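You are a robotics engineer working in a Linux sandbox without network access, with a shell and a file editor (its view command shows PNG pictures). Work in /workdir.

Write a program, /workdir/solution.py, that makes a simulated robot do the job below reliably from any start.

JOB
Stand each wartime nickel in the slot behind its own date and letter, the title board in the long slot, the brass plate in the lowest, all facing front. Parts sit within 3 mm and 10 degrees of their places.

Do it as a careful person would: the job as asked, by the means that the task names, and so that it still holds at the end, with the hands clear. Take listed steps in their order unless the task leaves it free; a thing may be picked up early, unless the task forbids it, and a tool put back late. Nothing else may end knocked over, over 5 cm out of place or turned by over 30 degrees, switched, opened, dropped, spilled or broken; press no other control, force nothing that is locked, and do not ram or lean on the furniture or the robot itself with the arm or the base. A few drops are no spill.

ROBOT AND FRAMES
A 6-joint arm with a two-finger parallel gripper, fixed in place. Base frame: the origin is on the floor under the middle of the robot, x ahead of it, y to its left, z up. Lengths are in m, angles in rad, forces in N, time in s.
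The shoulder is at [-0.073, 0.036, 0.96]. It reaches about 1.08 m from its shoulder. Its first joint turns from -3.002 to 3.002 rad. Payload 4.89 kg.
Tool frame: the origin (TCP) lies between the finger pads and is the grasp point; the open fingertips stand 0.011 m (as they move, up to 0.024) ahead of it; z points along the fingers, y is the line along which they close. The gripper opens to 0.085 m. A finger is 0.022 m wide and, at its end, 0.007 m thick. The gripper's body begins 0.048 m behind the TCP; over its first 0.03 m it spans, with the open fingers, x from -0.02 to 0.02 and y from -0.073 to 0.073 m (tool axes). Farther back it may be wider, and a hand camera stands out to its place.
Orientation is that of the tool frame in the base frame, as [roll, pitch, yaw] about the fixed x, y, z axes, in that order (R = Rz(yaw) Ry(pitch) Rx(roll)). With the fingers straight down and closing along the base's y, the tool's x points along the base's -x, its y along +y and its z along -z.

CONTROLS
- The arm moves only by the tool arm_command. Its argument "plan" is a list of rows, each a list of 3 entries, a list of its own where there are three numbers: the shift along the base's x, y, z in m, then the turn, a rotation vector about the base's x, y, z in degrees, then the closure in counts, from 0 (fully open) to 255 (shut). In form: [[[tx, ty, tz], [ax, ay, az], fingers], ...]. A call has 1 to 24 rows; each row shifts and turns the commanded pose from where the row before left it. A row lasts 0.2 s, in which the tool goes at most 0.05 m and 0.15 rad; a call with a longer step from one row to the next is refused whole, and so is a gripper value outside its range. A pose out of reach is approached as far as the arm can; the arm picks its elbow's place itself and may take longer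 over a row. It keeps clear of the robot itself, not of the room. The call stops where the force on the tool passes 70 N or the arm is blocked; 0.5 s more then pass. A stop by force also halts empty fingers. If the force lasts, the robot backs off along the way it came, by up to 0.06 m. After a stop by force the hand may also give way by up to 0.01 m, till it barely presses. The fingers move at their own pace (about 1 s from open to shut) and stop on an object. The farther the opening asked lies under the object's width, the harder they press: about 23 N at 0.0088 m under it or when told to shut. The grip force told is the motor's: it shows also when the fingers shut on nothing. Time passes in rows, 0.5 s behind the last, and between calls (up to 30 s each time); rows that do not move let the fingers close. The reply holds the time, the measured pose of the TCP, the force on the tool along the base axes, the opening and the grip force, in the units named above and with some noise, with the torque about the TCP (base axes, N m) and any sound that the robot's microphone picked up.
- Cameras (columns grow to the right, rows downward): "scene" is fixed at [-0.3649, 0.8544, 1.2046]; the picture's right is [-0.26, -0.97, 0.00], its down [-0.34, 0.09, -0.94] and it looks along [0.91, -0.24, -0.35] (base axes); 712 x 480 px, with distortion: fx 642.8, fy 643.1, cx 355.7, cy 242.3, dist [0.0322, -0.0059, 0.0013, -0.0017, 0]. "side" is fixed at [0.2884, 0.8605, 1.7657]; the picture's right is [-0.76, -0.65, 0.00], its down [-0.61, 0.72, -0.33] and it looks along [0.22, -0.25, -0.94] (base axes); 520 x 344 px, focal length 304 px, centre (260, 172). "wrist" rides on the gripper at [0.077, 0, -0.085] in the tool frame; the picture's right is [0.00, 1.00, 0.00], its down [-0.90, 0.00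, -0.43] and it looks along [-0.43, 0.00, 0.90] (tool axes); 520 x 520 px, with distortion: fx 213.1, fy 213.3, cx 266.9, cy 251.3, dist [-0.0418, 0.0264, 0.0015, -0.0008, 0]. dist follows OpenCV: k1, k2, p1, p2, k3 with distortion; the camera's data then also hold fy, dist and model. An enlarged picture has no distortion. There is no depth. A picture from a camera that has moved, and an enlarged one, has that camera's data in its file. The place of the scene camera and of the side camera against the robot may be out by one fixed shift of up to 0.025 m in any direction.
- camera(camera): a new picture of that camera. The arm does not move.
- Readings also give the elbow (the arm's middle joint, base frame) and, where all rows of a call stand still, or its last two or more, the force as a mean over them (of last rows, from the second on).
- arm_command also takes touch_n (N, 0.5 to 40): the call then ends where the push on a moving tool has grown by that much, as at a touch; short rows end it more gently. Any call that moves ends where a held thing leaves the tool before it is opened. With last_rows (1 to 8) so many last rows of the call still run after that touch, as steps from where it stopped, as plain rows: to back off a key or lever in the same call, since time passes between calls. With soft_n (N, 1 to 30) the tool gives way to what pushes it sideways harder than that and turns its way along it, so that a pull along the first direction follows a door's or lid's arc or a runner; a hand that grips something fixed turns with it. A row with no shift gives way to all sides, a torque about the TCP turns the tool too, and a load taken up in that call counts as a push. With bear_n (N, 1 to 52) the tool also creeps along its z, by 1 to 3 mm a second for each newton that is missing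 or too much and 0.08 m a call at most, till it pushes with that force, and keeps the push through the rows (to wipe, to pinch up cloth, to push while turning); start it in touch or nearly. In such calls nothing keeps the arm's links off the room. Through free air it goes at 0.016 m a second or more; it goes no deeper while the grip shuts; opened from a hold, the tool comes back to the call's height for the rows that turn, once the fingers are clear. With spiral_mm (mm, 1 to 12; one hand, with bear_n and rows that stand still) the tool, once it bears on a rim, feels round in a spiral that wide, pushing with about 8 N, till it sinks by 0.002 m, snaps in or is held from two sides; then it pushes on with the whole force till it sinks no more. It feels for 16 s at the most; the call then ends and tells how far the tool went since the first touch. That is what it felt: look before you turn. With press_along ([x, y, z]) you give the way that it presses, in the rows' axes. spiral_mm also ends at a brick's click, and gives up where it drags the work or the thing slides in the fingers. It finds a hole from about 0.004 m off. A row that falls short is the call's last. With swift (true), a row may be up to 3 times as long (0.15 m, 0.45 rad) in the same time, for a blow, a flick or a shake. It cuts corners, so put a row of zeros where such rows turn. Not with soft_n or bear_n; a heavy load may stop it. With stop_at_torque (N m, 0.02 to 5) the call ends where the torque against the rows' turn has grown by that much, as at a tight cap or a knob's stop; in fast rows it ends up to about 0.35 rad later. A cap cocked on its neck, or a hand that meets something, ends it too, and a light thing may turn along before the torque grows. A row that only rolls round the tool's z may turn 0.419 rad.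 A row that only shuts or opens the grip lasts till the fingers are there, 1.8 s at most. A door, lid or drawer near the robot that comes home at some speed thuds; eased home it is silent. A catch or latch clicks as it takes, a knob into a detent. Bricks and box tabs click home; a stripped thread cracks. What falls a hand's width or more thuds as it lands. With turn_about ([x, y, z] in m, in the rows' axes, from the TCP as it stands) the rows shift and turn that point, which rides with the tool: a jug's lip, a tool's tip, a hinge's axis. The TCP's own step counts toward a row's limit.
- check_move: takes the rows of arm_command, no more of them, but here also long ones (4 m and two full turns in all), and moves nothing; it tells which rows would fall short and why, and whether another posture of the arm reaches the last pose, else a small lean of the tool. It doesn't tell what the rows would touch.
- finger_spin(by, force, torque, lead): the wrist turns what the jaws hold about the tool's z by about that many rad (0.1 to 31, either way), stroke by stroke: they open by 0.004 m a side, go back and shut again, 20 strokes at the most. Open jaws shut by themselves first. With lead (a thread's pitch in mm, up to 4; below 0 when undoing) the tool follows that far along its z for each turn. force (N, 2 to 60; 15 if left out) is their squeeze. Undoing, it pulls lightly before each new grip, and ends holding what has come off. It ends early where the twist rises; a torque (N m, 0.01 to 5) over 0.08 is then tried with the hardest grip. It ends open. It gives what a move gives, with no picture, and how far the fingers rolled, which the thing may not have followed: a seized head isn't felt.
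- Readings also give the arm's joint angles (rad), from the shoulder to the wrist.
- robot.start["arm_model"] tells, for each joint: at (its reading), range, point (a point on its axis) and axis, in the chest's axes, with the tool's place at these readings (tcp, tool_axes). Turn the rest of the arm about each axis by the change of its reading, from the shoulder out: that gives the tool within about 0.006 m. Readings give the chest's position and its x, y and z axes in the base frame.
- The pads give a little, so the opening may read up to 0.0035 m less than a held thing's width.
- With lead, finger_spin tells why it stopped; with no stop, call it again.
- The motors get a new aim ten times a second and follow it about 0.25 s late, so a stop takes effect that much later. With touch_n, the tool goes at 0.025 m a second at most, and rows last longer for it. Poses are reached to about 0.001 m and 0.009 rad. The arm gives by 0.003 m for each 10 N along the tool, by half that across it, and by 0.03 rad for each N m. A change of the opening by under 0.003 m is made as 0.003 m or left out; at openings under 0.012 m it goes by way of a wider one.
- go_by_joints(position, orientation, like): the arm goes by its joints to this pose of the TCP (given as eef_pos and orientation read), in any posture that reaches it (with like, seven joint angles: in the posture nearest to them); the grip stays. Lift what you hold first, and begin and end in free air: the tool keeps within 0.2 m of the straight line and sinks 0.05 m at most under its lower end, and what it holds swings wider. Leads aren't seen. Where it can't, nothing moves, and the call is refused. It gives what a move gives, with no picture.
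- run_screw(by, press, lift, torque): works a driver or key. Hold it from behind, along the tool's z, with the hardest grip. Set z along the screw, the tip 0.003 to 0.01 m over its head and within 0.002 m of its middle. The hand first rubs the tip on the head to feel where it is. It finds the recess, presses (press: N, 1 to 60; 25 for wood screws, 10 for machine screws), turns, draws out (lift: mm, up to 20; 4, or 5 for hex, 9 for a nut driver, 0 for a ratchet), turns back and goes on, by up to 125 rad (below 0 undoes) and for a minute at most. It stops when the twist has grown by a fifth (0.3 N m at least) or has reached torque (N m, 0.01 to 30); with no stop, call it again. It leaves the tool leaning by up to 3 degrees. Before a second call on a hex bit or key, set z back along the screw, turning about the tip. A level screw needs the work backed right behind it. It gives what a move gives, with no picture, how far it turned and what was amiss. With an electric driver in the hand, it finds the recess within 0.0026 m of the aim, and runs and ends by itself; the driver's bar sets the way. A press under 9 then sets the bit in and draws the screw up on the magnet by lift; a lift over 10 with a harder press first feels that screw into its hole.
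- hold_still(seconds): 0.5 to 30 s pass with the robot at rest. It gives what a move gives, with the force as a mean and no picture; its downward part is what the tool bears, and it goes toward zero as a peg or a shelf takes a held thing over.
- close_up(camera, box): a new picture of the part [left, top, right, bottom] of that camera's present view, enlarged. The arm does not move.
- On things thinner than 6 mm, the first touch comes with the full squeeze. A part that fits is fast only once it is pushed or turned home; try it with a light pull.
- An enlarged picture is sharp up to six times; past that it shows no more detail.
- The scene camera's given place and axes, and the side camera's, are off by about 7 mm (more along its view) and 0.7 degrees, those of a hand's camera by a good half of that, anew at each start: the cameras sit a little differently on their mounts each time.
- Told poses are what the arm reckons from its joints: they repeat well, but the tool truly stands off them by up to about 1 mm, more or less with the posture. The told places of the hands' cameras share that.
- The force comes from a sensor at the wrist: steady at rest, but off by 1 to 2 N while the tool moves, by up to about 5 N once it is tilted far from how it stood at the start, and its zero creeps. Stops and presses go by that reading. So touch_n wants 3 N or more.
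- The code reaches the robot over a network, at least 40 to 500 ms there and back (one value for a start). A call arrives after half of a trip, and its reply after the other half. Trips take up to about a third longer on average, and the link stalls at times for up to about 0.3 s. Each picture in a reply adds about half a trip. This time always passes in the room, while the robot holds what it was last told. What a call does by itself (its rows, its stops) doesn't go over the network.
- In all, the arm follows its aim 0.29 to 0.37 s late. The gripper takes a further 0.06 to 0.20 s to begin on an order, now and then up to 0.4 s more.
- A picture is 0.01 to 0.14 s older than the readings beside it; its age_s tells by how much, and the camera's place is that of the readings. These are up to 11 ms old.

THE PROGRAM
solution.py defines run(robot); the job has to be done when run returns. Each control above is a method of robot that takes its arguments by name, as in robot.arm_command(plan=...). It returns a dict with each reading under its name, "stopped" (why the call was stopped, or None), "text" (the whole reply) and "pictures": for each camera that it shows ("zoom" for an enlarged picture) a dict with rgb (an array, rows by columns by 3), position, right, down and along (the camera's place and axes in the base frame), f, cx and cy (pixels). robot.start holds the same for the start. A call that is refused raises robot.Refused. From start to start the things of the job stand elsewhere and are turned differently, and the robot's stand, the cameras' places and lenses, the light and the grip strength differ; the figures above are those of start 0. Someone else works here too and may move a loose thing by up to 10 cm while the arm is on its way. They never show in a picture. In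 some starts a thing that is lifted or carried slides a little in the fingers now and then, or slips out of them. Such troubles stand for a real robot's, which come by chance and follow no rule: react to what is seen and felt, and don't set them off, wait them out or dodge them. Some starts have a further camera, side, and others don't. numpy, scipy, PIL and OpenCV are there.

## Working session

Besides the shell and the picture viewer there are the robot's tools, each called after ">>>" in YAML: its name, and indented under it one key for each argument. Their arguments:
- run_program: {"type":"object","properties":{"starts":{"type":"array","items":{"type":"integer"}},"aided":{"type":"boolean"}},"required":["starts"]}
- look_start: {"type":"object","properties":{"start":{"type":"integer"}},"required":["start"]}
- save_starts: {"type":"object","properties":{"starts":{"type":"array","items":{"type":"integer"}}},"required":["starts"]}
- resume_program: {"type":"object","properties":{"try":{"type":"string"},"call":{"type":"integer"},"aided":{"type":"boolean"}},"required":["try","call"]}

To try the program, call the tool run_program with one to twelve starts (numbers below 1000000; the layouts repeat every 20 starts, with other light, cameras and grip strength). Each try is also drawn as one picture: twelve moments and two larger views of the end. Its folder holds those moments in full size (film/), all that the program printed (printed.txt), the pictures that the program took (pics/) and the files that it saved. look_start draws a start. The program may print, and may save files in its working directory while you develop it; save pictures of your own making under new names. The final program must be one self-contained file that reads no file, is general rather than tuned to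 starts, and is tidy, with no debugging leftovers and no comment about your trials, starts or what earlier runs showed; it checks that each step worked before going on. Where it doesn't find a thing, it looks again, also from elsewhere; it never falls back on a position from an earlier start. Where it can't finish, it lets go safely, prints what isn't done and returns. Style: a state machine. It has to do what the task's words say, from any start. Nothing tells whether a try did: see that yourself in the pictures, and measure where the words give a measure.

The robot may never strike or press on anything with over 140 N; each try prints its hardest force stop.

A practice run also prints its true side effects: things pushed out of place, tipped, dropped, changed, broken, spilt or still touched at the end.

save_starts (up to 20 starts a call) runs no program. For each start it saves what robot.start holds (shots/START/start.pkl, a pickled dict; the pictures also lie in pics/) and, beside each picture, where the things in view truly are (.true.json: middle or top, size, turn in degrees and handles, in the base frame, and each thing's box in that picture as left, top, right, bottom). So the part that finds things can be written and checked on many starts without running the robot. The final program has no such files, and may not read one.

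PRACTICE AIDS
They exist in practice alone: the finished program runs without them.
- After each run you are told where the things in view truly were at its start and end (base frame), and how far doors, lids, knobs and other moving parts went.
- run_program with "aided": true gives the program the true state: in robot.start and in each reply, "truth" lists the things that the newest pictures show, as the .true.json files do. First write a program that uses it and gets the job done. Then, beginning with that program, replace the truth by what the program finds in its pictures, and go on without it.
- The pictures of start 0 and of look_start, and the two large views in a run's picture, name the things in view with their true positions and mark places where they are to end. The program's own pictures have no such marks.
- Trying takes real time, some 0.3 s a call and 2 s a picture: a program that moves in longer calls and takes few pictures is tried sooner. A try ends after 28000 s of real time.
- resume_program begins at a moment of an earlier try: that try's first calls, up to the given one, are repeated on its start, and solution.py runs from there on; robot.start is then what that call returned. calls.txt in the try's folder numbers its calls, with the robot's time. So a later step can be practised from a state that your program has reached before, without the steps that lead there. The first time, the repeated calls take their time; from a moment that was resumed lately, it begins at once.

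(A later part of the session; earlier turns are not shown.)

```bash
cd /workdir && cat src/e_room.py && cat src/a_model.py
```

```text
# ---------------------------------------------------------------- the room as known

# How far a thing may be off its expected frame, along and about its own axes.
LOOSE = np.array([50 * MM, 50 * MM, 30 * MM, 0.5 * DEG, 0.5 * DEG, 10 * DEG])
ON_TABLE = np.array([50 * MM, 50 * MM, 0.7 * MM, 0.15 * DEG, 0.15 * DEG, 10 * DEG])
STANDING = np.array([20 * MM, 20 * MM, 0.25 * MM, 1 * DEG, 0.2 * DEG, 10 * DEG])
IN_SLOT = np.array([20 * MM, 0.3 * MM, 20 * MM, 1 * DEG, 10 * DEG, 0.5 * DEG])
ASLANT = np.array([20 * MM, 3 * MM, 20 * MM, 5 * DEG, 10 * DEG, 0.5 * DEG])
FREE = np.array([20 * MM, 20 * MM, 20 * MM, 15 * DEG, 15 * DEG, 15 * DEG])
LEANS = np.array([0, -8, 8, -3.5, 3.5]) * DEG
LEAST_OUTLINE = {HOLDER: 0.55, TITLE: 0.72, PLATE: 0.67}
SEATED = np.array([2.4, 2.4, 3.2]) * MM
LEANING = np.array([3, 10, 4]) * MM


class Room:
    """Where the table, the stand and the parts are, as far as the pictures have shown."""

    def __init__(self, table):
        self.table = table
        self.stand = None
        self.labels = [label_print(k, None) for k in range(len(LABELS))]
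        self.parts = [Part(date, HOLDER, holder_prints(date)) for date in DATES]
        self.parts += [Part("title board", TITLE, TITLE_PRINTS, LONG_SLOT),
                       Part("brass plate", PLATE, PLATE_PRINTS, LOWEST_SLOT)]
        self.named = {part.name: part for part in self.parts}

    def fixtures(self):
        """The table, the stand, the trays and their rests, as boxes (frame, size)."""
        boxes = [(pose([0, 0, self.table - 0.05]), np.array([4, 4, 0.1]))]
        for front, top in STEPS if self.stand is not None else []:
            depth = STAND_SIZE[1] / 2 - front
            boxes.append((self.stand @ pose([0, front + depth / 2, top / 2]),
                          np.array([STAND_SIZE[0], depth, top])))
        for part in self.parts:
            if part.rest is not None:
                (width, thickness, height), rise = part.kind.size, part.kind.rest_height
                boxes.append((part.rest @ pose(UP * (rise - height) / 2),
                              np.array([width + 14 * MM, thickness + 10 * MM, rise])))
                if part.kind is not HOLDER:
                    boxes.append((self.tray_of(part), TRAY_SIZE))
        return boxes

    @staticmethod
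    def tray_of(part):
        return part.rest @ pose(-BACK_REST - UP * (part.kind.size[2] + TRAY_SIZE[2]) / 2)

    def others(self, part=None, seated=False):
        """The other parts as boxes, where they are or else where they are to end."""
        return [(self.seat_of(other) if seated else other.pose, other.kind.size)
                for other in self.parts if other is not part and other.pose is not None]

    def covered(self, part, frame, others):
        """Whether another part is in the way of this one at that frame or just above."""
        points = carry(frame, lattice(part.kind.size, 9))
        points = np.vstack([points + UP * rise * MM for rise in (0, 13, 30)])
        return clearances(points, others) < -2 * MM

    def seat_of(self, part):
        return self.stand @ part.seat

    def in_stand(self, frame):
        inside = np.abs(carry(inverse(self.stand), frame[:3, 3])[:2]) < STAND_SIZE[:2] / 2
        return inside.all() and is_upright(frame)

    def stopovers(self, part, others, near):
        """Frames at which to set a part down for a new grasp.

        It may stand in a free slot, stand on a tray behind an empty rest, or lie on that rest.
        """
        def nearest_free(frames, count):
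            free = [frame for frame in frames if not self.covered(part, frame, others)]
            return sorted(free, key=lambda frame: np.linalg.norm(frame[:3, 3] - near))[:count]
        _, thickness, height = part.kind.size
        seats = [self.seat_of(other) for other in self.parts if other.kind is part.kind]
        frames = [seat @ pose(UP * (part.kind.height(spin) - height) / 2) @ spin @ flip
                  for seat in [self.seat_of(part)] + nearest_free(seats, 1)
                  for spin in QUARTER_TURNS for flip in HALF_TURNS]
        rests = [other.rest @ pose(-UP * HOLDER.size[2] / 2) for other in self.parts
                 if other.kind is HOLDER and other.moved]
        behind = [rest @ pose([0, 33 * MM, height / 2]) for rest in rests if part.kind is not TITLE]
        frames += [frame @ flip for frame in nearest_free(behind, 2) for flip in HALF_TURNS]
        face_down = (part.last if part.pose is None else part.pose)[2, 1] > 0.5
        lying = shifted(turn([math.pi * (face_down - 0.5), 0, 0]),
                        UP * (HOLDER.rest_height + thickness / 2))
        return frames + [frame @ turn([0, eighth * 45 * DEG, 0])
                         for frame in nearest_free([rest @ lying for rest in rests], 2)
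                         for eighth in range(8)]

    def landing_spots(self, part, phase):
        """Spots ever farther from the way between a part's rest and where it was last."""
        way = np.linspace(part.last[:3, 3], part.rest[:3, 3], 5)[[0, 4, 2, 1, 3]] * [1, 1, 0]
        spots = [way[0]]
        for radius, turns, point in itertools.product((0, 0.125, 0.24), range(12), way):
            spot = point + radius * heading(phase + turns * 150 * DEG)
            if np.linalg.norm(spots - spot, axis=1).min() > (0.115 if radius else 0.07):
                spots.append(spot)
        return np.array(spots) + UP * (self.table + 0.025)

    def is_known(self, frame):
        return any(distance(frame, other) < 5 * MM for other, _ in self.others())

    def standing_height(self, kind):
        return self.table + TRAY_SIZE[2] + kind.size[2] / 2

    def spot_stand(self, view, level, spread, likely=()):
        """The stand's frame and sightings in a view, wherever it is; or None."""
        guesses = stand_guesses(view, level, False) + stand_guesses(view, level, True)
        found = [track([view], guess, self.labels, spread, 8 * MM, 4)
                 for guess in (*likely, *(frame for _, frame in guesses))]
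        return max(filter(None, found), key=lambda fit: len(fit[1]), default=None)

    def note_stand(self, view, anywhere):
        """Updates the stand's frame, and that of the parts in it. Tells whether it was seen."""
        prior = shifted(self.stand, UP * (self.table - self.stand[2, 3]))
        found = (track([view], prior, self.labels, ON_TABLE, 5 * MM, 3)
                 or anywhere and self.spot_stand(view, self.table, ON_TABLE))
        if not found or not self.labels_agree(view, *found):
            return False
        self.stand = found[0]
        for part in self.parts:
            if part.berth is not None:
                part.pose = self.stand @ part.berth
        return True

    def labels_agree(self, view, frame, sightings):
        """Whether the labels read as they should; a fit that is one slot off does not."""
        return np.mean([DATES[date_scores(view, frame, s.lettering).argmax()] == s.lettering.date
                        for s in sightings]) > 0.6

    def note_rest(self, part, frame):
        """Notes a part that stands on its tray. A tray that has moved takes its rests along."""
        half = UP * part.kind.size[2] / 2
        rest = upright(carry(frame, -half) + half, bearing(frame[:, 0]))
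        if part.kind is not HOLDER and part.rest is not None and distance(part.rest, rest) > 4 * MM:
            tray = [(self.tray_of(part), TRAY_SIZE + UP)]
            for other in self.parts:
                if other.moved and clearances(other.rest[None, :3, 3], tray) < 0:
                    other.rest = rest @ inverse(part.rest) @ other.rest
        part.pose, part.rest = frame, rest

    def note_resting(self, view, part):
        """Tells whether the view shows the part in its rest, where it may lean."""
        rest = shifted(part.rest, UP * (self.standing_height(part.kind) - part.rest[2, 3]))
        for lean in LEANS:
            found = track([view], leaning(rest, part.kind, lean), part.prints, STANDING, 6 * MM)
            if found and (part.kind is not HOLDER or read_holder(view, found[0]) == part.name):
                self.note_rest(part, found[0])
                return True
        return False

    def note_standing(self, view):
        """Notes each missing part that stands on a tray in this view."""
        wanted = {part.name: part for part in self.parts if part.pose is None and not part.moved}
        searches = [(HOLDER, holder_prints(None), None)] if set(wanted) & set(DATES) else []
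        searches += [(p.kind, p.prints, p) for p in wanted.values() if p.kind is not HOLDER]
        for kind, prints, known in searches:
            for guess in standing_guesses(view, prints[0], self.standing_height(kind)):
                found = not self.is_known(guess) and track([view], guess, prints, STANDING, 6 * MM,
                                                           min(len(prints), 2))
                part = found and (known or wanted.get(read_holder(view, found[0])))
                if part:
                    self.note_rest(part, found[0])
                    part.shade = shade_of(view, part.pose, kind)

    def note_part(self, part, frame, views):
        """Notes the part at that frame; or the holder that it turns out to be, by its date.

        The views are those that show its lettering.
        """
        if part.kind is HOLDER and views:
            view = max(views, key=lambda view: view.facing(frame @ FACE))
            other = self.named.get(read_holder(view, frame), part)
            if other is not part and not other.placed:
                part.mislay()
                other.mislay()
                part.last, part = other.last, other
        error = inverse(self.seat_of(part)) @ frame
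        part.pose, part.moved, part.searches = frame, True, 0
        part.read = part.read or bool(views)
        part.placed = ((np.abs(error[:3, 3] + UP * MM) < SEATED).all()
                       and angle_between(error, np.eye(4)) < 7 * DEG
                       and (part.kind is PLATE or bool(views)))
        part.leans = (not part.placed and part.kind is not PLATE and bool(views)
                      and (np.abs(error[:3, 3]) < LEANING).all() and error[0, 0] > math.cos(3 * DEG)
                      and error[2, 2] > 0)
        if part.placed:
            part.berth, part.pose = part.seat, self.seat_of(part)
        return part

    def note_slotted(self, views, part):
        """Tells whether the views show the part in the slot into which it was put."""
        for lean in LEANS:
            frame = leaning(self.stand @ part.berth, part.kind, lean)
            fits = [track(views, frame @ spin, part.marks, ASLANT if views[1:] else IN_SLOT, 8 * MM)
                    for spin in part.kind.spins]
            if any(fits):
                break
        frame, sightings = max(filter(None, fits), key=lambda fit: len(reading(fit[1])),
                               default=(None, []))
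        if not reading(sightings):
            if len(sightings) < 2:
                return False
            if not part.read and max(view.facing(frame @ FACE) for view in views) > 0.43:
                frame = frame @ HALF_TURNS[1]
        part = self.note_part(part, frame, reading(sightings))
        part.berth = inverse(self.stand) @ part.pose
        return True

    def by_lettering(self, views, part, glimpses):
        """The frame of a part that is about upright, from its lettering in two views or more."""
        for view, guesses in zip(views, glimpses):
            for guess in (part.rest, self.seat_of(part), *guesses):
                if self.is_known(guess):
                    continue
                found = track([view], guess, part.prints, FREE, 10 * MM)
                found = found and track(views, found[0], part.prints, FREE, 6 * MM)
                read_in = set(reading(found[1])) if found and not self.is_known(found[0]) else ()
                if len(read_in) > 1 and (part.kind is not HOLDER
                                         or any(read_holder(seen, found[0]) for seen in read_in)):
                    return found[0], reading(found[1])
        return None

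    def by_outline(self, views, part, near, glimpses):
        """The frame of a part that lies or leans anyhow, and the views that show its lettering."""
        evidence = [Evidence(view, part, self.others(part)) for view in views]
        guesses = outline_guesses(evidence, part.kind, near)
        guesses += [swayed(frame, part.prints[0]) for frame in glimpses if not self.is_known(frame)]
        guesses += [[frame] for frame in (part.last, part.rest, part.rest @ HALF_TURNS[1],
                                          self.seat_of(part))]
        frame, score = fit_outline(evidence, part.kind, guesses)
        tint = max(seen.tint(frame, Wireframe(part.kind)) for seen in evidence)
        frame, read_in = orient(views, part, frame)
        clear = score > LEAST_OUTLINE[part.kind] and tint > 0
        if (clear or read_in) and not self.is_known(frame):
            return frame, read_in
        return None

    def spot_part(self, views, part, near):
        """The part's frame near that point and the views that show its lettering; or None."""
        glimpses = [standing_guesses(view, part.prints[0], self.standing_height(part.kind))
                    for view in views]
        return (self.by_lettering(views, part, glimpses)
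                or self.by_outline(views, part, near, sum(glimpses, [])))
"""Stands the wartime nickels, the title board and the brass plate in the stepped stand.

The hand camera finds every thing by its lettering. It is first calibrated on the stand's
labels; each part is then sighted, gripped, carried, lowered by touch and checked.
Poses are 4x4 matrices, lengths are in metres. A part's and the stand's x runs along the
lettering, y to the back and z up.
"""
import base64
import functools
import itertools
import math

import cv2
import numpy as np
from scipy.optimize import least_squares, linear_sum_assignment
from scipy.spatial.transform import Rotation

MM = 0.001
DEG = math.pi / 180
UP = np.array([0.0, 0.0, 1.0])


# ---------------------------------------------------------------- poses

def pose(position=(0, 0, 0), rotation=np.eye(3)):
    result = np.eye(4)
    result[:3, :3] = rotation
    result[:3, 3] = position
    return result


def turn(vector):
    return pose(rotation=cv2.Rodrigues(np.array(vector, float))[0])


def upright(position, yaw):
    return pose(position) @ turn(UP * yaw)


def inverse(frame):
    return pose(-frame[:3, 3] @ frame[:3, :3], frame[:3, :3].T)


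def shifted(frame, shift):
    return pose(shift) @ frame


def carry(frame, points):
    """The points as the frame, or each of several frames, places them."""
    origin = frame[:3, 3] if frame.ndim == 2 else frame[..., None, :3, 3]
    return np.asarray(points) @ frame[..., :3, :3].swapaxes(-1, -2) + origin


def nudged(frame, change):
    """The frame shifted by change[:3] and turned by change[3:], both in its own axes."""
    return frame @ pose(change[:3]) @ turn(change[3:6])


def turn_between(first, second):
    return Rotation.from_matrix(second[:3, :3] @ first[:3, :3].T).as_rotvec()


def angle_between(first, second):
    return float(np.linalg.norm(turn_between(first, second)))


def distance(first, second):
    return float(np.linalg.norm(first[:3, 3] - second[:3, 3]))


def bearing(vector):
    return math.atan2(vector[1], vector[0])


def heading(angle):
    return np.array([math.cos(angle), math.sin(angle), 0.0])


def lattice(size, count):
    """Points that fill a box of that size, so many along each edge."""
    return np.array(list(itertools.product(np.linspace(-0.5, 0.5, count), repeat=3))) * size


def corners(size):
    return lattice(size, 2)


# ---------------------------------------------------------------- the things

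# One-bit picture of the lettering at 0.2 mm a pixel: the pieces of the dates and the plate's
# words in the top row, the title board's words below.
LETTERING = """
@SHEET@
"""
SHEET = cv2.imdecode(np.frombuffer(base64.b64decode(LETTERING), np.uint8), 0) / np.float32(255)
SHEET_PITCH = 0.2 * MM
DATES = ["1942 P", "1942 S", "1943 P", "1943 D", "1943 S", "1944 P", "1944 D", "1944 S",
         "1945 P", "1945 D", "1945 S"]
FACE = pose(rotation=[[1, 0, 0], [0, 0, -1], [0, 1, 0]])
QUARTER_TURNS = [turn([0, quarter * math.pi / 2, 0]) for quarter in range(4)]
HALF_TURNS = [np.eye(4), turn(UP * math.pi)]
BRASS_TONES = ("etched", "dull")


def without_sheen(flat, pitch, tone):
    """Words on brass are faint beside its sheen, so in their tones only the strokes are kept."""
    if tone not in BRASS_TONES:
        return flat
    return flat - cv2.GaussianBlur(flat, (0, 1), 3 * MM / pitch)


class Print:
    """Lettering on a thing: its picture, its place there and the tone in which it is bright."""

    def __init__(self, ink, width, place, tone, date=None):
        self.ink, self.place, self.tone, self.date = ink, place, tone, date
        self.size = np.array([width, width * ink.shape[0] / ink.shape[1]])

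    def picture(self, pitch, blur=0.7):
        cols, rows = np.round(self.size / pitch).astype(int)
        step = pitch * self.ink.shape[1] / self.size[0]
        soft = cv2.GaussianBlur(self.ink, (0, 0), blur * step)
        across, down = np.array(self.ink.shape[::-1]) - 1 - step * np.array([cols - 1, rows - 1])
        grid = np.array([[step, 0, across / 2], [0, step, down / 2]])
        picture = cv2.warpAffine(soft, grid, (cols, rows), borderMode=cv2.BORDER_REPLICATE,
                                 flags=cv2.INTER_LINEAR | cv2.WARP_INVERSE_MAP)
        return without_sheen(picture, pitch, self.tone)


def date_ink(date):
    """The date set from its pieces. Dates are printed to one width, so a wide D shrinks them."""
    digit, letter = 105 + 40 * "2345".index(date[3]), 265 + 50 * "PDS".index(date[5])
    ink = np.zeros((60, 210), np.float32)
    ink[5:55, 5:110] = SHEET[:50, :105]
    ink[5:55, 110:150] = SHEET[:50, digit:digit + 40]
    ink[5:55, 160:210] = SHEET[:50, letter:letter + 50]
    scale = 0.9846 if date[5] == "D" else 1.0
    return cv2.warpAffine(ink, np.array([[scale, 0, 6.5 * (1 - scale)],
                                         [0, scale, 29.5 * (1 - scale)]]), (210, 60))


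DATE_INK = {date: date_ink(date) for date in DATES}
DATE_INK[None] = np.mean(list(DATE_INK.values()), axis=0)


class Kind:
    """A sort of part: its size, how deep its slot is and how high its rest on the tray."""

    def __init__(self, size, slot_depth, rest_height, overlap, lean):
        self.size = np.array(size) * MM
        self.slot_depth, self.rest_height = slot_depth * MM, rest_height * MM
        self.overlap, self.lean = overlap * MM, lean * DEG
        self.spins = QUARTER_TURNS if size[0] == size[2] else QUARTER_TURNS[::2]

    def height(self, frame):
        """How high the part stands when it is turned so."""
        return np.abs(frame[2, :3]) @ self.size

    def face_print(self, ink, width, x, z, tone):
        place = pose([x * MM, -self.size[1] / 2, z * MM]) @ FACE
        return Print(ink, width * MM, place, tone)


HOLDER = Kind((50, 6, 50), 9, 9, 25, 3.0)
TITLE = Kind((160, 6, 85), 19, 20, 28, 2.0)
PLATE = Kind((70, 4, 28), 8, 9, 13, 4.0)
KINDS = (HOLDER, TITLE, PLATE)
TRAY_SIZE = np.array([240, 200, 8]) * MM
BACK_REST = np.array([0, 68, 0]) * MM


def holder_prints(date):
    return [HOLDER.face_print(DATE_INK[date], 43.0, 0, 16.5, "white")]


TITLE_PRINTS = [TITLE.face_print(SHEET[52:115, 0:355], 70.5, -32.3, 27.7, "gold"),
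                TITLE.face_print(SHEET[52:115, 355:680], 64.5, 35.3, 27.7, "gold"),
                TITLE.face_print(SHEET[137:197, 160:520], 71.5, 0, 11.1, "gold")]
# The brass mirrors what is around it, so its words may differ from it in colour alone, and its
# top edge shines.
PLATE_PRINTS = [PLATE.face_print(SHEET[:50, 415:715], 59.1, 0, 3.3, tone) for tone in BRASS_TONES]
PLATE_EDGE = Print(np.pad(np.ones((20, 345), np.float32), 15), 75 * MM,
                   pose(UP * PLATE.size[2] / 2), "paper")

STAND_SIZE = np.array([260, 200, 70]) * MM
STEPS = [(-100 * MM, 14 * MM), (-72 * MM, 30 * MM), (-24 * MM, 50 * MM), (24 * MM, 70 * MM)]
LABELS = np.array([[63 * (k - (count - 1) / 2), -60.75 + 48 * row, 30.3 + 20 * row]
                   for row, count in enumerate((4, 4, 3)) for k in range(count)]) * MM
LABEL_SIZE = np.array([46, 15]) * MM
LABEL_TO_SLOT = np.array([0, 15, -0.3]) * MM
LONG_SLOT = np.array([0, 86.1, 70]) * MM
LOWEST_SLOT = np.array([0, -87.7, 14]) * MM


def label_print(index, date):
    return Print(DATE_INK[date], 42 * MM, pose(LABELS[index]), "dark", date)


class Part:
    """A thing to be stood, and what is known of it."""

    def __init__(self, name, kind, prints, mouth=None):
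        self.name, self.kind, self.prints = name, kind, prints
        self.marks = prints + [PLATE_EDGE] * (kind is PLATE)
        self.mouth = mouth      # the mouth of its own slot, in the stand's frame
        self.rest = None        # its frame as it stood on its tray
        self.pose = None        # its frame as last seen, or None while it is missing
        self.last = None        # its frame before it went missing
        self.berth = None       # its frame in the stand's, while it is in a slot there
        self.shade = None
        self.read = True        # whether its lettering has shown which way round it is
        self.moved = False
        self.placed = False
        self.leans = False      # whether it is in its place but for leaning
        self.attempts = 0
        self.searches = 0
        self.barred = []        # grasps that have failed on it

    def berth_at(self, mouth, spin=np.eye(4)):
        """The part's frame in the stand's, when it is stood in that slot and turned so."""
        return shifted(spin, mouth + UP * (self.kind.height(spin) / 2 - self.kind.slot_depth))

    @property
    def seat(self):
        return self.berth_at(self.mouth)

    def mislay(self):
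        if self.pose is not None:
            self.last = self.pose
        self.pose, self.berth, self.placed, self.leans = None, None, False, False
```

```bash
cd /workdir && ls runs | tail -14; sed -n '1,400p' runs/031_start434/dev.txt | cut -c1-200 | tail -120; cat dev/inject5.py; cat src/zz_dev.py
```

```text
030_start5
030_start7
031_start430
031_start431
031_start432
031_start433
031_start434
031_start435
031_start436
031_start437
031_start438
031_start439
031_start440
031_start441
    push 7N gap -0.3 at[-0.5 -0.5 -0.3] rot[-0.   0.3 -0.3] [0.8, -2.8, 5.9] [0.16, 0.03, 0.12]
[273-283 t666 c0.1] insert 1943 S 
    noted 1943 S placed=True seen1 [ 0.3 -0.  -0.6] [-0.7 -0.1 -0.1] err[-0.2  0.2 -0.3] yaw0.4 tilt1/0
[286-289 t681 c0.4] verify 1943 S 
[289-291 t690 c0.1] sight_part 1944 P err[-0.2 -1.7  0.6] yaw0.6 tilt0/0
[291-301 t714 c0.1] take 1944 P F cost=0.0 z=[ 0.  0. -1.] tilt=0 spare=169 w=0.0063
[302-305 t722 c0.3] sight_slot 1944 P  err[ 1.  -0.   0.8] yaw0.5 tilt0/0 [553.5 524.3 760.8] -125.49
    push 12N gap 0.0 at[-0.2 -0.3  0. ] rot[ 0.1 -0.3 -0.2] [-1.5, -1.7, 13.1] [0.11, 0.04, -0.03]
[305-310 t736 c0.1] insert 1944 P 
    noted 1944 P placed=True seen1 [-0.2 -0.1 -0.7] [-0.4 -0.   0.1] err[ 0.9  0.7 -0.9] yaw0.6 tilt0/0
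[313-315 t744 c0.3] verify 1944 P 
[315-317 t750 c0.1] sight_part 1944 D err[ 0.7 -1.6  0.4] yaw0.6 tilt0/0
[317-325 t766 c0.1] take 1944 D F cost=0.0 z=[ 0.  0. -1.] tilt=0 spare=145 w=0.0063
   TEXT 327 heard: thud
    INJECT drop 1944 D sight_slot [  12.8 -111.6  205.1]
[326-327 t772 c0.1] sight_slot 1944 D  err[0.6 0.3 0.7] yaw0.5 tilt0/0 [554.  524.5 760.7] -125.47
[327-327 t772 c0.0] lose 1944 D 
[327-327 t772 c0.0] choose 1944 D 1944 D
    outline 0.71 [400.5 621.6 785.1]
    noted 1944 D placed=False seen2 [-62.8 -54.1 -19.1] [2.4 0.3 0.1] err[ 0.6 -2.2  0.8] yaw0.6 tilt2/7
[327-349 t823 c3.7] search 1944 D 
[349-349 t823 c0.0] sight_part 1944 D err[ 0.6 -2.2  0.8] yaw0.6 tilt2/7
[349-359 t854 c1.3] take 1944 D C cost=8.8 z=[ 0.   0.5 -0.9] tilt=32 spare=177 w=0.05
[360-360 t856 c1.3] sight_slot 1944 D  err[0.6 0.3 0.7] yaw0.5 tilt0/0 [554.  524.5 760.7] -125.47
[360-368 t883 c0.1] lay_down 1944 D 
    outline 0.75 [722.8 263.8 776.7]
    noted 1944 D placed=False seen0 at[722.8 263.8 776.7] up-0.97 err[-0.  -0.3  0.2] yaw0.4 tilt75/76
[368-376 t896 c2.5] search 1944 D 
[376-379 t916 c0.2] sight_part 1944 S err[ 0.3 -1.   0.7] yaw0.5 tilt0/0
[379-387 t932 c0.1] take 1944 S F cost=0.0 z=[ 0.  0. -1.] tilt=0 spare=259 w=0.0063
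[388-391 t940 c0.3] sight_slot 1944 S  err[ 0.8 -0.5  0.9] yaw0.5 tilt0/0 [553.2 524.7 760.9] -125.50
    push 12N gap 0.2 at[-0.3 -0.5  0.2] rot[-0.   0.2  0.1] [0.6, 0.9, 11.4] [-0.07, 0.07, -0.04]
[391-395 t954 c0.1] insert 1944 S 
    noted 1944 S placed=True seen1 [ 0.4 -0.1 -0.8] [-0.5 -0.2  0.3] err[ 0.4  0.7 -0.1] yaw-0.2 tilt0/0
[398-400 t961 c0.3] verify 1944 S 
[400-400 t961 c0.0] sight_part 1944 D err[-0.  -0.7  1.6] yaw-0.6 tilt75/77
    outline 0.72 [723.6 264.3 776.5]
    noted 1944 D placed=False seen0 at[723.6 264.3 776.5] up-0.97 err[ 0.3 -0.7  0.6] yaw-0.2 tilt76/77
[400-408 t984 c2.0] search 1944 D 
[408-408 t984 c0.0] sight_part 1944 D err[ 0.3 -0.7  0.6] yaw-0.2 tilt76/77
[408-420 t1013 c1.3] take 1944 D C cost=8.8 z=[ 0.  -0.6 -0.8] tilt=39 spare=353 w=0.05
[421-421 t1014 c1.2] sight_slot 1944 D  err[ 0.2 -0.2  1. ] yaw0.5 tilt0/0 [553.8 525.  761. ] -125.49
[421-428 t1037 c0.0] lay_down 1944 D 
    outline 0.72 [728.3 268.2 792.8]
    noted 1944 D placed=False seen1 at[728.6 268.7 793.6] up0.01 err[0.1 0.5 0.7] yaw-0.2 tilt1/0
[428-436 t1051 c2.0] search 1944 D 
[436-436 t1051 c0.0] sight_part 1944 D err[0.1 0.5 0.7] yaw-0.2 tilt1/0
[436-448 t1078 c0.1] take 1944 D F cost=0.0 z=[ 0.  0. -1.] tilt=1 spare=203 w=0.0063
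[449-451 t1083 c0.2] sight_slot 1944 D  err[ 0.8 -0.3  1. ] yaw0.5 tilt0/0 [553.3 524.6 761. ] -125.50
    push 12N gap 0.0 at[-1.  -0.6  0. ] rot[0.  0.8 0.2] [-1.1, 1.0, 11.1] [-0.01, 0.01, -0.02]
[451-458 t1099 c0.0] insert 1944 D 
    noted 1944 D placed=True seen1 [ 0.7 -0.8  0.4] [-0.4  0.2  0.4] err[ 0.8 -0.5  1.1] yaw-0.1 tilt1/0
[461-463 t1107 c0.3] verify 1944 D 
[463-463 t1107 c0.0] sight_part 1945 S err[-0.4 -0.4 -1. ] yaw-0.5 tilt105/106
    outline 0.74 [408.2 523.8 771.7]
    noted 1945 S placed=False seen4 at[407.7 524.6 772.2] up0.96 err[-0.4 -0.2 -0.2] yaw-0.1 tilt105/106
[463-471 t1120 c2.8] search 1945 S 
[471-471 t1120 c0.0] sight_part 1945 S err[-0.4 -0.2 -0.2] yaw-0.1 tilt105/106
[471-484 t1155 c1.7] take 1945 S C cost=8.8 z=[ 0.   0.9 -0.5] tilt=45 spare=228 w=0.05
   STOP 486 sight_slot stopped in row 20: the held thing left the tool; the commanded pose is now the measured one [422.8 547.3 942.3] [0.4, -1.6, -1.0]
   TEXT 486 heard: thud
[485-486 t1161 c0.1] sight_slot 1945 S  err[ 0.4 -0.1  0.9] yaw0.5 tilt0/0 [553.8 524.8 760.8] -125.50
[486-486 t1161 c0.0] lose 1945 S 
[486-486 t1161 c0.0] choose 1945 S 1945 S
    outline 0.73 [416.5 570.4 763.1]
    noted 1945 S placed=False seen0 at[416.5 570.4 763.1] up-1.00 err[0.8 0.1 0.2] yaw0.1 tilt89/90
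[486-494 t1174 c2.4] search 1945 S 
[494-494 t1174 c0.0] sight_part 1945 S err[0.8 0.1 0.2] yaw0.1 tilt89/90
[494-505 t1202 c1.3] take 1945 S C cost=8.8 z=[-0.5 -0.9 -0. ] tilt=29 spare=240 w=0.05
[506-508 t1208 c1.6] sight_slot 1945 S  err[ 0.9 -0.4  0.8] yaw0.5 tilt0/0 [553.2 524.6 760.8] -125.50
    push 7N gap -0.8 at[-0.1  0.9 -0.2] rot[-1.2  0.4  1.7] [-1.8, -4.4, 6.2] [0.05, 0.1, 0.14]
[508-515 t1224 c0.0] insert 1945 S 
    noted 1945 S placed=False seen1 [ 1.4  0.1 -0.9] [-127.2   -0.6 -127.1] err[-0.4 -0.5  1.3] yaw36.6 tilt90/90
    noted 1945 S placed=False seen2 [ 1.5  0.1 -0.3] [-126.9   -1.1 -127.1] err[ 0.4 -1.   1.2] yaw67.4 tilt90/90
[518-525 t1243 c0.5] verify 1945 S 
[525-525 t1243 c0.0] sight_part 1945 S err[ 0.4 -1.   1.2] yaw67.4 tilt90/90
[525-535 t1260 c0.1] take 1945 S F cost=0.3 z=[-0.7  0.  -0.7] tilt=45 spare=432 w=0.0063
[536-539 t1268 c0.2] sight_slot 1945 S  err[ 1.1 -0.3  0.9] yaw0.5 tilt0/0 [553.2 524.4 760.9] -125.48
    push 12N gap 0.7 at[-0.1 -0.2  0.8] rot[0.  0.3 0.3] [0.0, 0.0, 10.7] [-0.06, 0.15, -0.02]
[539-546 t1285 c0.0] insert 1945 S 
    noted 1945 S placed=True seen1 [ 0.1 -0.  -0.7] [-0.6 -0.3  0.3] err[ 0.3 -0.   0.2] yaw-0.2 tilt1/0
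[549-551 t1292 c0.2] verify 1945 S 
[551-553 t1296 c0.1] sight_part title board err[ 0.  -1.2  0. ] yaw-0.2 tilt0/0
[553-565 t1317 c0.1] take title board F cost=0.0 z=[ 0.  0. -1.] tilt=0 spare=99 w=0.0059
[566-569 t1326 c0.2] sight_slot title board  err[1.3 0.1 0.7] yaw0.5 tilt0/0 [553.3 524.  760.7] -125.49
    push 12N gap 0.3 at[-0.5 -0.3  0.3] rot[-0.  -0.1  0. ] [1.0, 2.0, 9.8] [-0.1, 0.05, -0.04]
[569-574 t1340 c0.0] insert title board 
    noted title board placed=True seen3 [ 0.3 -0.3 -0.3] [-0.1 -0.   0.1] err[-0.3  0.2 -0.9] yaw0.6 tilt0/0
[577-579 t1347 c0.2] verify title board 
[579-581 t1350 c0.1] sight_part brass plate err[ 0.4 -0.6  0.8] yaw0.6 tilt1/0
[581-593 t1371 c0.1] take brass plate E cost=0.0 z=[ 0.  0. -1.] tilt=1 spare=62 w=0.07
[594-596 t1377 c0.3] sight_slot brass plate  err[ 1.  -0.1  0.9] yaw0.5 tilt0/0 [553.4 524.4 760.9] -125.47
    push 12N gap 0.2 at[-0.8 -1.1  0.2] rot[-0.1  0.5 -0. ] [-0.5, -1.4, 10.3] [-0.02, -0.14, -0.04]
[596-601 t1391 c0.0] insert brass plate 
    noted brass plate placed=True seen2 [ 0.5 -0.5  0.3] [ 0.5 -1.3 -0.6] err[ 0.2 -0.3  1.2] yaw-0.1 tilt1/0
[604-606 t1400 c0.2] verify brass plate 
[606-606 t1400 c0.0] choose brass plate brass plate
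    noted 1942 P placed=True seen1 [-0.8 -0.  -1. ] [-0.4 -0.2 -0. ] err[ 0.2 -0.1 -0.8] yaw0.5 tilt0/0
    noted 1943 P placed=False seen1 at[499.7 526.3 812.4] up0.08 err[-1.1 -1.5  6.3] yaw0.7 tilt5/7
    noted 1943 P placed=False seen1 at[499.6 525.2 808.2] up0.15 err[ 0.  -0.8  2.1] yaw0.7 tilt8/7
    noted 1943 P placed=False seen2 at[500.  524.7 806.8] up0.15 err[0.2 0.  0.8] yaw0.5 tilt9/7
    noted 1943 D placed=False seen1 [-4.4  0.2  8.6] [-2.4  2.9  0.3] err[-4.8 -2.2  9.2] yaw0.8 tilt4/7
    noted 1943 D placed=False seen1 at[462.5 473.6 808.2] up0.14 err[-0.3 -1.   2. ] yaw0.8 tilt8/7
    noted 1943 D placed=False seen2 at[463.1 472.9 806.5] up0.14 err[0.  0.1 0.5] yaw0.5 tilt8/7
    noted 1943 S placed=True seen1 [-0.3 -0.  -0.4] [-0.4 -0.2 -0.1] err[-0.3 -0.  -0.1] yaw0.4 tilt0/0
    noted 1944 P placed=True seen1 [-0.7 -0.  -1.1] [-0.4 -0.  -0. ] err[ 0.6  0.3 -0.9] yaw0.5 tilt0/0
    noted 1942 S placed=False seen1 [63.4 47.9 18.9] [-0.7  0.1  0. ] err[ 0.9  0.1 -0.1] yaw-0.5 tilt1/0
Traceback (most recent call last):
  File "solution.py", line 1996, in run
    state = job.step(state); p = job.part; extra = ""
  File "solution.py", line 1462, in step
    return state()
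  File "solution.py", line 1930, in inspect
    self.verify()
    ~~~~~~~~~~~^^
  File "solution.py", line 1895, in verify
    nearest = labels[np.argsort(np.linalg.norm(labels - part.pose[:3, 3], axis=1))[:4]]
                                                        ~~~~~~~~~^^^^^^^
TypeError: 'NoneType' object is not subscriptable

def _first(job):
    room, arm, spy = job.room, job.arm, job.robot; real = spy.r.arm_command; st = dict(left=None, done=[])
    rng = np.random.default_rng(int(spy.start["pictures"]["scene"]["rgb"].astype(float).mean() * 1000)); victims = [DATES[k] for k in rng.permutation(11)[:4]]
    lift0 = job.lift
    def lift():
        p = job.part; st["left"] = None
        if p.name in victims and p.name not in st["done"]:
            st["done"].append(p.name); st["left"] = int(rng.integers(7, 30))
        return lift0()
    job.lift = lift
    def arm_command(**kw):
        if st["left"] is None or job.in_hand is None or spy.state not in ("lift", "sight_slot", "insert") or "bear_n" in kw: return spy.__getattr__("arm_command")(**kw)
        rows = kw["plan"]; moving = [i for i, r in enumerate(rows) if np.abs(r[0]).sum() + np.abs(r[1]).sum() / 100 > .003]
        if st["left"] >= len(moving): st["left"] -= len(moving); return spy.__getattr__("arm_command")(**kw)
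        k = moving[st["left"]]; st["left"] = None; c = max(arm.closure - 60, 0); k0 = max(k - 2, 0)
        rep = spy.__getattr__("arm_command")(plan=rows[:k0] + [[r[0], r[1], c] for r in rows[k0:k + 2]])
        arm.held_width = None; arm.closure = c; arm.read(rep); arm.aim = arm.tool
        dbg("    INJECT drop", job.part.name, spy.state, (inverse(room.stand) @ arm.tool)[:3, 3] * 1000); raise Slipped
    spy.arm_command = arm_command
    return job.find_stand


# ======== DEV HOOK (not in final) ========
import pickle as _pk, traceback as _tb, time as _time
np.set_printoptions(precision=1, suppress=True, linewidth=200)
_T0 = _time.time(); _LOG = []; _F = open("dev.txt", "w") if __name__ != "solution" else None
def dbg(*a): print(*a, file=_F, flush=True)
class _Spy:
    def __init__(s, r): s.r = r; s.start = r.start; s.Refused = r.Refused; s.n = 0; s.truth = {}; s.last = r.start; s.job = None; s.state = ""; s.t = 0
    def __getattr__(s, name):
        def call(**kw):
            if s.n > 1700 or _time.time() - _T0 > 3600: raise SystemError("dev budget spent")
            try: rep = getattr(s.r, name)(**kw)
            except s.r.Refused as e: dbg("   REFUSED", s.n, str(e)[:300]); s.n += 1; raise
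            s.n += 1
            if "time" in rep: s.last = rep; s.t = rep["time"]
            if rep.get("stopped") and "as much as was asked" not in rep["stopped"]: dbg("   STOP", s.n, s.state, rep["stopped"][:110], np.array(rep["eef_pos"]) * 1000, rep["force"])
            for line in rep["text"].split("\n"):
                if any(k in line for k in ("sound", "heard", "short")): dbg("   TEXT", s.n, line[:160])
            if rep.get("pictures"):
                j = s.job; s.things = rep.get("truth"); r = j.room
                pic = dict(list(rep["pictures"].values())[0]); pic["rgb"] = cv2.imencode(".jpg", pic["rgb"], [1, 97])[1]
                _LOG.append(dict(n=s.n, pic=pic, state=s.state, tool=j.arm.tool, mount=j.eye.mount, stand=r.stand, table=r.table, part=j.part and j.part.name,
                                 parts={p.name: {k: getattr(p, k) for k in ("pose", "rest", "last", "berth", "shade", "moved", "placed", "mouth")} for p in r.parts},
                                 in_hand=j.in_hand, truth=rep.get("truth"), opening=j.arm.opening))
            return rep
        return call
def _near(spy, frame, key):
    T = [t for t in (getattr(spy, "things", None) or []) if key in t["name"]]
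    if not T or frame is None: return ""
    t = min(T, key=lambda t: np.linalg.norm(np.array(t["centre"]) - frame[:3, 3]))
    e = (frame[:3, 3] - t["centre"]) @ frame[:3, :3] * 1000
    return f"err{e} yaw{(bearing(frame[:, 0]) / DEG - t['yaw'] + 180) % 360 - 180:.1f} tilt{math.degrees(math.acos(min(1, frame[2, 2]))):.0f}/{t['tilt']}"
_KEY = lambda p: "holder" if p.kind is HOLDER else p.name
def run(robot):
    spy = _Spy(robot); job = Job(spy); spy.job = job; room = job.room
    push0 = job.push
    def push(goal, force, soft=True):
        gap = push0(goal, force, soft); d = inverse(job.target) @ job.arm.tool @ job.in_hand
        dbg(f"    push {force:.0f}N gap {gap * 1000:.1f} at{d[:3, 3] * 1000} rot{turn_between(np.eye(4), d) / DEG}", spy.last["force"], spy.last["moment"]); return gap
    job.push = push
    fo0 = fit_outline
    def fo(*a):
        F, sc = fo0(*a); dbg(f"    outline {sc:.2f} {F[:3, 3] * 1000}"); return F, sc
    globals()["fit_outline"] = fo
    np0 = room.note_part
    def npart(part, frame, views):
        q = np0(part, frame, views); d = inverse(room.seat_of(q)) @ frame
        dbg(f"    noted {q.name} placed={q.placed} seen{len(views)}", f"{d[:3, 3] * 1000} {turn_between(np.eye(4), d) / DEG}" if room.in_stand(frame) else f"at{frame[:3, 3] * 1000} up{-frame[2, 1]:.2f}", _near(spy, frame, _KEY(q))); return q
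    room.note_part = npart
    state = globals().get("_first", lambda j: j.find_stand)(job)
    try:
        for _ in range(500):
            if not state: break
            name = spy.state = state.__name__; t0 = _time.process_time(); n0 = spy.n
            state = job.step(state); p = job.part; extra = ""
            if name in ("calibrate",): extra = f"mount{job.eye.mount * 1000} table {room.table:.4f}"
            if name in ("calibrate", "sight_slot", "find_stand") and room.stand is not None: extra += " " + _near(spy, room.stand @ pose([0, 0, .035]), "stand") + f" {room.stand[:3, 3] * 1000} {bearing(room.stand[:, 0]) / DEG:.2f}"
            if name == "inspect": extra = f"leads {np.median(job.leads, axis=0) * 1000}"
            if name == "survey": extra = "missing " + str([q.name for q in room.parts if q.pose is None and not q.placed])
            if name == "choose" and p: extra = p.name
            if name == "sight_part": extra = _near(spy, p.pose, _KEY(p))
            if name == "take" and job.in_hand is not None: g = job.grasp; extra = f"{'F' if g.by_faces else 'E' if g.force == 12 else 'C'} cost={g.cost:.1f} z={g.tool[:3, 2]} tilt={math.degrees(math.acos(min(1, -job.arm.tool[2, 2]))):.0f} spare={job.arm.posture(job.arm.tool)[0] * 1000:.0f} w={job.arm.opening}"
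            if name not in ("lift", "release", "choose") or not state or state.__name__ not in ("sight_slot", "verify", "sight_part"):
                dbg(f"[{n0}-{spy.n} t{spy.t:.0f} c{_time.process_time() - t0:.1f}] {name} {p.name if p else ''} {extra}")
    except Exception:
        dbg(_tb.format_exc()); raise
    finally:
        _pk.dump(_LOG, open("log.pkl", "wb"))
```

```bash
cd /workdir && cat src/b_vision.py && cat dev/b5.py && cat dev/ed.py
```

```text
# ---------------------------------------------------------------- seeing

TONES = {"white": lambda rgb: rgb.min(axis=2),
         "gold": lambda rgb: rgb[..., 0],
         "dark": lambda rgb: 255 - (rgb[..., 0] + rgb[..., 1]) / 2,
         "etched": lambda rgb: 255 - rgb[..., 0],
         "dull": lambda rgb: 255 + rgb[..., 2] - rgb[..., 0],
         "paper": lambda rgb: rgb[..., 1]}


class View:
    """An enlarged picture of the hand camera, whose told place is corrected by mount."""

    def __init__(self, picture, mount):
        self.rgb = picture["rgb"].astype(np.float32)
        axes = np.column_stack([picture["right"], picture["down"], picture["along"]])
        self.told = pose(picture["position"], Rotation.from_matrix(axes).as_matrix())
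        self.lens = np.array([[picture["f"], 0, picture["cx"] - 0.5],
                              [0, picture["f"], picture["cy"] - 0.5], [0, 0, 1]])
        self.tones = {}
        self.set_mount(mount)

    def set_mount(self, mount):
        self.camera = nudged(self.told, mount)
        self.eye = self.camera[:3, 3]
        self.matrix = self.lens @ inverse(self.camera)[:3]

    def project(self, points):
        image = np.asarray(points) @ self.matrix[:, :3].T + self.matrix[:, 3]
        return image[..., :2] / np.maximum(image[..., 2:], 1e-6)

    def shows(self, points):
        pixels = self.project(points)
        return ((pixels > 1) & (pixels < np.array(self.rgb.shape[1::-1]) - 2)).all(axis=-1)

    def on_level(self, point, height):
        """Where the line of sight through the point crosses that height."""
        ray = point - self.eye
        return self.eye + ray * (height - self.eye[2]) / ray[2]

    def ground(self, height):
        """The picture's corners on the level plane at that height."""
        rows, cols = self.rgb.shape[:2]
        pixels = np.array([[0, 0, 1], [cols, 0, 1], [cols, rows, 1], [0, rows, 1]])
        rays = pixels @ np.linalg.inv(self.matrix[:, :3]).T
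        rays /= np.linalg.norm(rays, axis=1, keepdims=True)
        return self.eye + rays * (height - self.eye[2]) / np.minimum(rays[:, 2:], -0.45)

    def facing(self, plane):
        ray = self.eye - plane[:3, 3]
        return float(ray @ plane[:3, 2] / np.linalg.norm(ray))

    def pitch_at(self, point):
        return float((point - self.eye) @ self.camera[:3, 2] / self.lens[0, 0])

    def flatten(self, plane, shape, pitch, tone):
        """The plane as seen square on, and the map from those pixels to the plane's x, y, 1."""
        if tone not in self.tones:
            self.tones[tone] = np.ascontiguousarray(TONES[tone](self.rgb))
        grid = np.array([[pitch, 0, -pitch * (shape[1] - 1) / 2],
                         [0, -pitch, pitch * (shape[0] - 1) / 2], [0, 0, 1]])
        flat = cv2.warpPerspective(self.tones[tone], self.matrix @ plane[:, [0, 1, 3]] @ grid,
                                   (int(shape[1]), int(shape[0])),
                                   flags=cv2.INTER_LINEAR | cv2.WARP_INVERSE_MAP,
                                   borderMode=cv2.BORDER_REPLICATE)
        return without_sheen(flat, pitch, tone), grid


def on_plane(plane, grid, pixels):
    pixels = np.asarray(pixels, float)
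    return carry(plane, (pixels @ grid[:, :2].T + grid[:, 2]) * [1, 1, 0])


def likeness(flat, pattern):
    """Correlation with the pattern at each shift; patches without contrast score nothing."""
    shape = pattern.shape
    centred = pattern - pattern.mean()
    product = cv2.matchTemplate(flat, centred / np.linalg.norm(centred), cv2.TM_CCORR)
    inner = np.s_[:product.shape[0], :product.shape[1]]
    mean = cv2.boxFilter(flat, -1, shape[::-1], anchor=(0, 0))[inner]
    square = cv2.sqrBoxFilter(flat, -1, shape[::-1], anchor=(0, 0))[inner]
    return product / np.sqrt((np.maximum(square - mean ** 2, 0) + 4) * pattern.size)


def peaks(scores, least, count):
    tops = (scores >= cv2.dilate(scores, np.ones((7, 15), np.uint8))) & (scores > least)
    rows, cols = np.nonzero(tops)
    best = np.argsort(-scores[rows, cols])[:count]
    return [(float(scores[rows[k], cols[k]]), np.array([cols[k], rows[k]])) for k in best]


class Sighting:
    """Points of a thing, in its own frame, and the pixels at which a view shows them."""

    def __init__(self, view, lettering, points, pixels, score):
        self.view, self.lettering = view, lettering
        self.points, self.pixels, self.score = points, pixels, score

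    def misfit(self, frame):
        return (self.view.project(carry(frame, self.points)) - self.pixels).ravel()


def sight(view, frame, lettering, reach):
    """Finds the lettering within reach of where a thing at that frame would show it."""
    plane = frame @ lettering.place
    facing = view.facing(plane)
    if facing < 0.2 or not view.shows(plane[:3, 3]):
        return None
    native = view.pitch_at(plane[:3, 3])
    pitch = max(0.3 * MM, 0.8 * native)
    pattern = lettering.picture(pitch, max(0.7, 0.6 * native / math.sqrt(facing) / pitch))
    margin = int(reach / pitch) + 3
    flat, grid = view.flatten(plane, np.array(pattern.shape) + 2 * margin, pitch, lettering.tone)
    _, score, _, shift = cv2.minMaxLoc(likeness(flat, pattern))
    if score < 0.4:
        return None
    warp = np.array([[1, 0, shift[0]], [0, 1, shift[1]]], np.float32)
    try:
        score, warp = cv2.findTransformECC(
            pattern, flat, warp, cv2.MOTION_AFFINE,
            (cv2.TERM_CRITERIA_COUNT | cv2.TERM_CRITERIA_EPS, 30, 1e-4), None, 3)
    except cv2.error:
        return None
    spots = corners([0.6, 0.6 * (lettering is not PLATE_EDGE), 0])[::2, :2] * pattern.shape[::-1]
    spots += (np.array(pattern.shape[::-1]) - 1) / 2
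    found = on_plane(plane, grid, spots @ warp[:, :2].T + warp[:, 2])
    ends = np.array([[0, 0], [1, 0], [1, 1], [0, 1]]) * pattern.shape[::-1]
    whole = view.shows(on_plane(plane, grid, ends @ warp[:, :2].T + warp[:, 2])).all()
    if score < 0.7 or not whole or np.abs(warp[:, :2] - np.eye(2)).max() > 0.45:
        return None
    return Sighting(view, lettering, on_plane(lettering.place, grid, spots + margin),
                    view.project(found), score)


def sight_all(views, frame, prints, reach):
    found = (sight(view, frame, lettering, reach) for view in views for lettering in prints)
    return [sighting for sighting in found if sighting]


def solve(sightings, prior, spread):
    """The frame that fits the sightings, within about spread (own axes) of the prior."""
    def misfit(change):
        frame = nudged(prior, change * spread)
        return np.concatenate([s.misfit(frame) / 0.3 for s in sightings] + [change])
    change = least_squares(misfit, np.zeros(6), loss="soft_l1", f_scale=2.0, max_nfev=40).x
    return nudged(prior, change * spread)


def track(views, frame, prints, spread, reach, least=1):
    """Refines a thing's frame on its prints. Gives the frame and the sightings, or None."""
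    prior, sightings = frame, []
    for window in (reach, min(reach, 4 * MM), 1.5 * MM):
        sightings = sight_all(views, frame, prints, window)
        if len(sightings) < least:
            return None
        frame = solve(sightings, prior, spread)
    sightings = [s for s in sightings if np.abs(s.misfit(frame)).max() < 2.5]
    return (frame, sightings) if len(sightings) >= least else None


def reading(sightings):
    """The views in which the sightings are of lettering."""
    return [s.view for s in sightings if s.lettering is not PLATE_EDGE]


def date_scores(view, frame, lettering):
    """How well the last digit and the letter printed there agree with each date."""
    plane, width, tone = frame @ lettering.place, lettering.size[0], lettering.tone
    pitch, scores = 0.4 * MM, []
    blur = max(0.7, 0.7 * view.pitch_at(plane[:3, 3]) / pitch)
    for date in DATES:
        pattern = Print(DATE_INK[date], width, plane, tone).picture(pitch, blur)
        flat, _ = view.flatten(plane, np.array(pattern.shape) + 4, pitch, tone)
        cuts = np.round(np.array([0.52, 0.74, 1.0]) * pattern.shape[1]).astype(int)
        scores.append(np.mean([likeness(flat[:, a:b + 4], pattern[:, a:b]).max()
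                               for a, b in zip(cuts, cuts[1:])]))
    return np.array(scores)


def read_holder(view, frame):
    """The date on the holder at that frame, or None where it is in doubt."""
    scores = date_scores(view, frame, holder_prints(None)[0])
    second, best = np.sort(scores)[-2:]
    return DATES[scores.argmax()] if best > 0.8 and best - second > 0.025 else None


def stand_guesses(view, level, by_slots):
    """Scored frames of a stand on a table at that level, from its dark slots or bright labels."""
    pitch = 2 * MM
    if by_slots:
        spots, pattern = LABELS + LABEL_TO_SLOT, np.pad(np.full((4, 27), -1.0), 3)
    else:
        spots, pattern = LABELS, np.pad(np.pad(np.full((4, 19), -0.4), 2) + 1, 2)
    pattern = cv2.GaussianBlur(np.float32(pattern), (0, 0), 0.7)
    middle = (np.array(pattern.shape[::-1]) - 1) / 2
    height = level + spots[:, 2].mean()
    ground = view.ground(height)
    guesses = []
    for yaw in np.arange(0, 180, 6) * DEG:
        local = carry(inverse(upright([0, 0, height], yaw)), ground)
        plane = upright([0, 0, height], yaw) @ pose((local.min(0) + local.max(0)) / 2)
        flat, grid = view.flatten(plane, np.ptp(local, axis=0)[1::-1] / pitch + 30, pitch, "paper")
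        scores = likeness(flat, pattern)
        near = np.pad(cv2.dilate(scores, np.ones((5, 5), np.uint8)), 1)
        to_plane = np.linalg.inv(view.matrix @ plane[:, [0, 1, 3]] @ grid)
        for (_, pixel), flip in itertools.product(peaks(scores, 0.55, 8), (0, math.pi)):
            point = on_plane(plane, grid, pixel + middle)
            spread = carry(upright([0, 0, 0], yaw + flip), spots)
            origins = np.array([view.on_level(point, level + z) for z in spots[:, 2]]) - spread
            image = view.project(origins[:, None] + spread) @ to_plane[:, :2].T + to_plane[:, 2]
            cells = np.round(image[..., :2] / image[..., 2:] - middle).astype(int) + 1
            cells = np.clip(cells, 0, np.array(near.shape[::-1]) - 1)
            support = np.maximum(near[cells[..., 1], cells[..., 0]] - 0.3, 0).sum(axis=1)
            guesses.append((support.max(), upright(origins[support.argmax()], yaw + flip)))
    guesses.sort(key=lambda guess: -guess[0])
    return [guess for guess in guesses[:3] if guess[0] > 1.2]


def standing_guesses(view, lettering, height):
    """Frames of upright parts, their middle at that height, that would show this lettering."""
    pitch = 0.9 * MM
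    pattern = lettering.picture(pitch, 0.9)
    middle = (np.array(pattern.shape[::-1]) - 1) / 2
    level = height + lettering.place[2, 3]
    ground = view.ground(level)
    guesses = []
    for yaw in np.arange(0, 360, 10) * DEG:
        axes = upright([view.eye[0], view.eye[1], level], yaw)
        local = carry(inverse(axes), ground)
        depth = max(local[:, 1].min(), 0.3 * (view.eye[2] - level))
        while depth < local[:, 1].max():
            span = min(np.ptp(local[:, 0]), 2.4 * depth)
            centre = np.clip((local[:, 0].min() + local[:, 0].max()) / 2, -span / 4, span / 4)
            plane = axes @ pose([centre, depth, 0]) @ FACE
            slack = 0.04 * (view.eye[2] - level) + 4 * MM
            shape = np.array(pattern.shape) + [2 * slack / pitch, span / pitch]
            flat, grid = view.flatten(plane, shape, pitch, lettering.tone)
            for score, pixel in peaks(likeness(flat, pattern), 0.55, 4):
                point = view.on_level(on_plane(plane, grid, pixel + middle), level)
                if view.shows(point):
                    frame = upright(point, yaw) @ pose(-lettering.place[:3, 3])
                    guesses.append((score, frame))
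            depth *= 1.08
    return best_apart(guesses)


def best_apart(guesses, count=12):
    kept = []
    for _, frame in sorted(guesses, key=lambda guess: -guess[0]):
        if len(kept) < count and all(distance(frame, other) > 20 * MM for other in kept):
            kept.append(frame)
    return kept


# replay the searches and verifications of logged runs with the present code
import sys,time; sys.path[:0]=['/workdir','/workdir/dev']
from lg import *
import solution as S
from solution import *
np.set_printoptions(precision=1,suppress=True,linewidth=200)
def room_of(l):
    r=Room(l['table']); r.stand=l['stand']
    for p in r.parts:
        for k,v in l['parts'][p.name].items(): setattr(p,k,v)
    for p in r.parts[:11]:
        i=np.argmin(np.linalg.norm(LABELS+LABEL_TO_SLOT-p.mouth,axis=1)); r.labels[i]=label_print(i,p.name)
    return r
def near(ls,F,p):
    T=[t for l in ls for t in l['truth'] or [] if ('holder' if p.kind is HOLDER else p.name) in t['name']]
    if not T: return ''
    t=min(T,key=lambda t:np.linalg.norm(t['centre']-F[:3,3]))
    return f"err{(F[:3,3]-t['centre'])@F[:3,:3]*1000} yaw{(bearing(F[:,0])/DEG-t['yaw']+180)%360-180:.0f} tilt{math.degrees(math.acos(min(1,F[2,2]))):.0f}/{t['tilt']}"
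fo=S.fit_outline
def fo2(ev,kind,g):
    F,sc=fo(ev,kind,g); print(f"   [outline {sc:.2f} tint {np.array([e.tint(F,Wireframe(kind)) for e in ev])}]",end=' '); return F,sc
S.fit_outline=fo2
if __name__=='__main__':
  for run in sys.argv[2:]:
    L=load(run); i=0
    while i<len(L):
        l=L[i]; j=i+1
        while j<len(L) and (L[j]['state'],L[j]['part'])==(l['state'],l['part']) and L[j]['n']-L[j-1]['n']<=4 and j-i<4: j+=1
        ls=L[i:j]; i=j
        if not eval(sys.argv[1],dict(l)): continue
        r=room_of(l); p=r.named[l['part']]; V=[View(m['pic'],m['mount']) for m in ls]
        if l['state']=='verify':
            np0=r.note_part; out=[]
            def npart(p,F,v): q=np0(p,F,v); d=inverse(r.seat_of(q))@F; out.append(f"placed={q.placed} seen{len(v)} {d[:3,3]*1000} {turn_between(np.eye(4),d)/DEG} {near(ls,F,p)}"); return q
            r.note_part=npart
            for k in range(len(V)):
                r.note_stand(V[k],False)
                if r.note_slotted(V[:k+1],p): break
            print(run[2:],l['n'],'verify',p.name,k+1,*out)
        if l['state']=='sight_part':
            ok=r.note_resting(V[0],p); print(run[2:],l['n'],'sight',p.name,ok and near(ls,p.pose,p))
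        if l['state']=='search' and len(V)==4:
            spot=np.mean([v.on_level(v.eye+np.linalg.inv(v.matrix[:,:3])@[260,260,1],.785) for v in V],0)
            f=r.spot_part(V,p,spot); print(run[2:],l['n'],'search',p.name,f and (len(f[1]),near(ls,f[0],p)))
def sub(f,a,b,c=1):
    s=open(f).read(); assert s.count(a)>=1,(f,a); open(f,'w').write(s.replace(a,b,c))
def between(f,a,b,new):
    s=open(f).read(); i=s.index(a); j=s.index(b,i) if b else len(s); open(f,'w').write(s[:i]+new+s[j:])
A,B,B2,C,D,R,J,Z=[f'/workdir/src/{n}.py' for n in 'a_model b_vision b_vision2 c_arm d_plan e_room f_job zz_dev'.split()]
```

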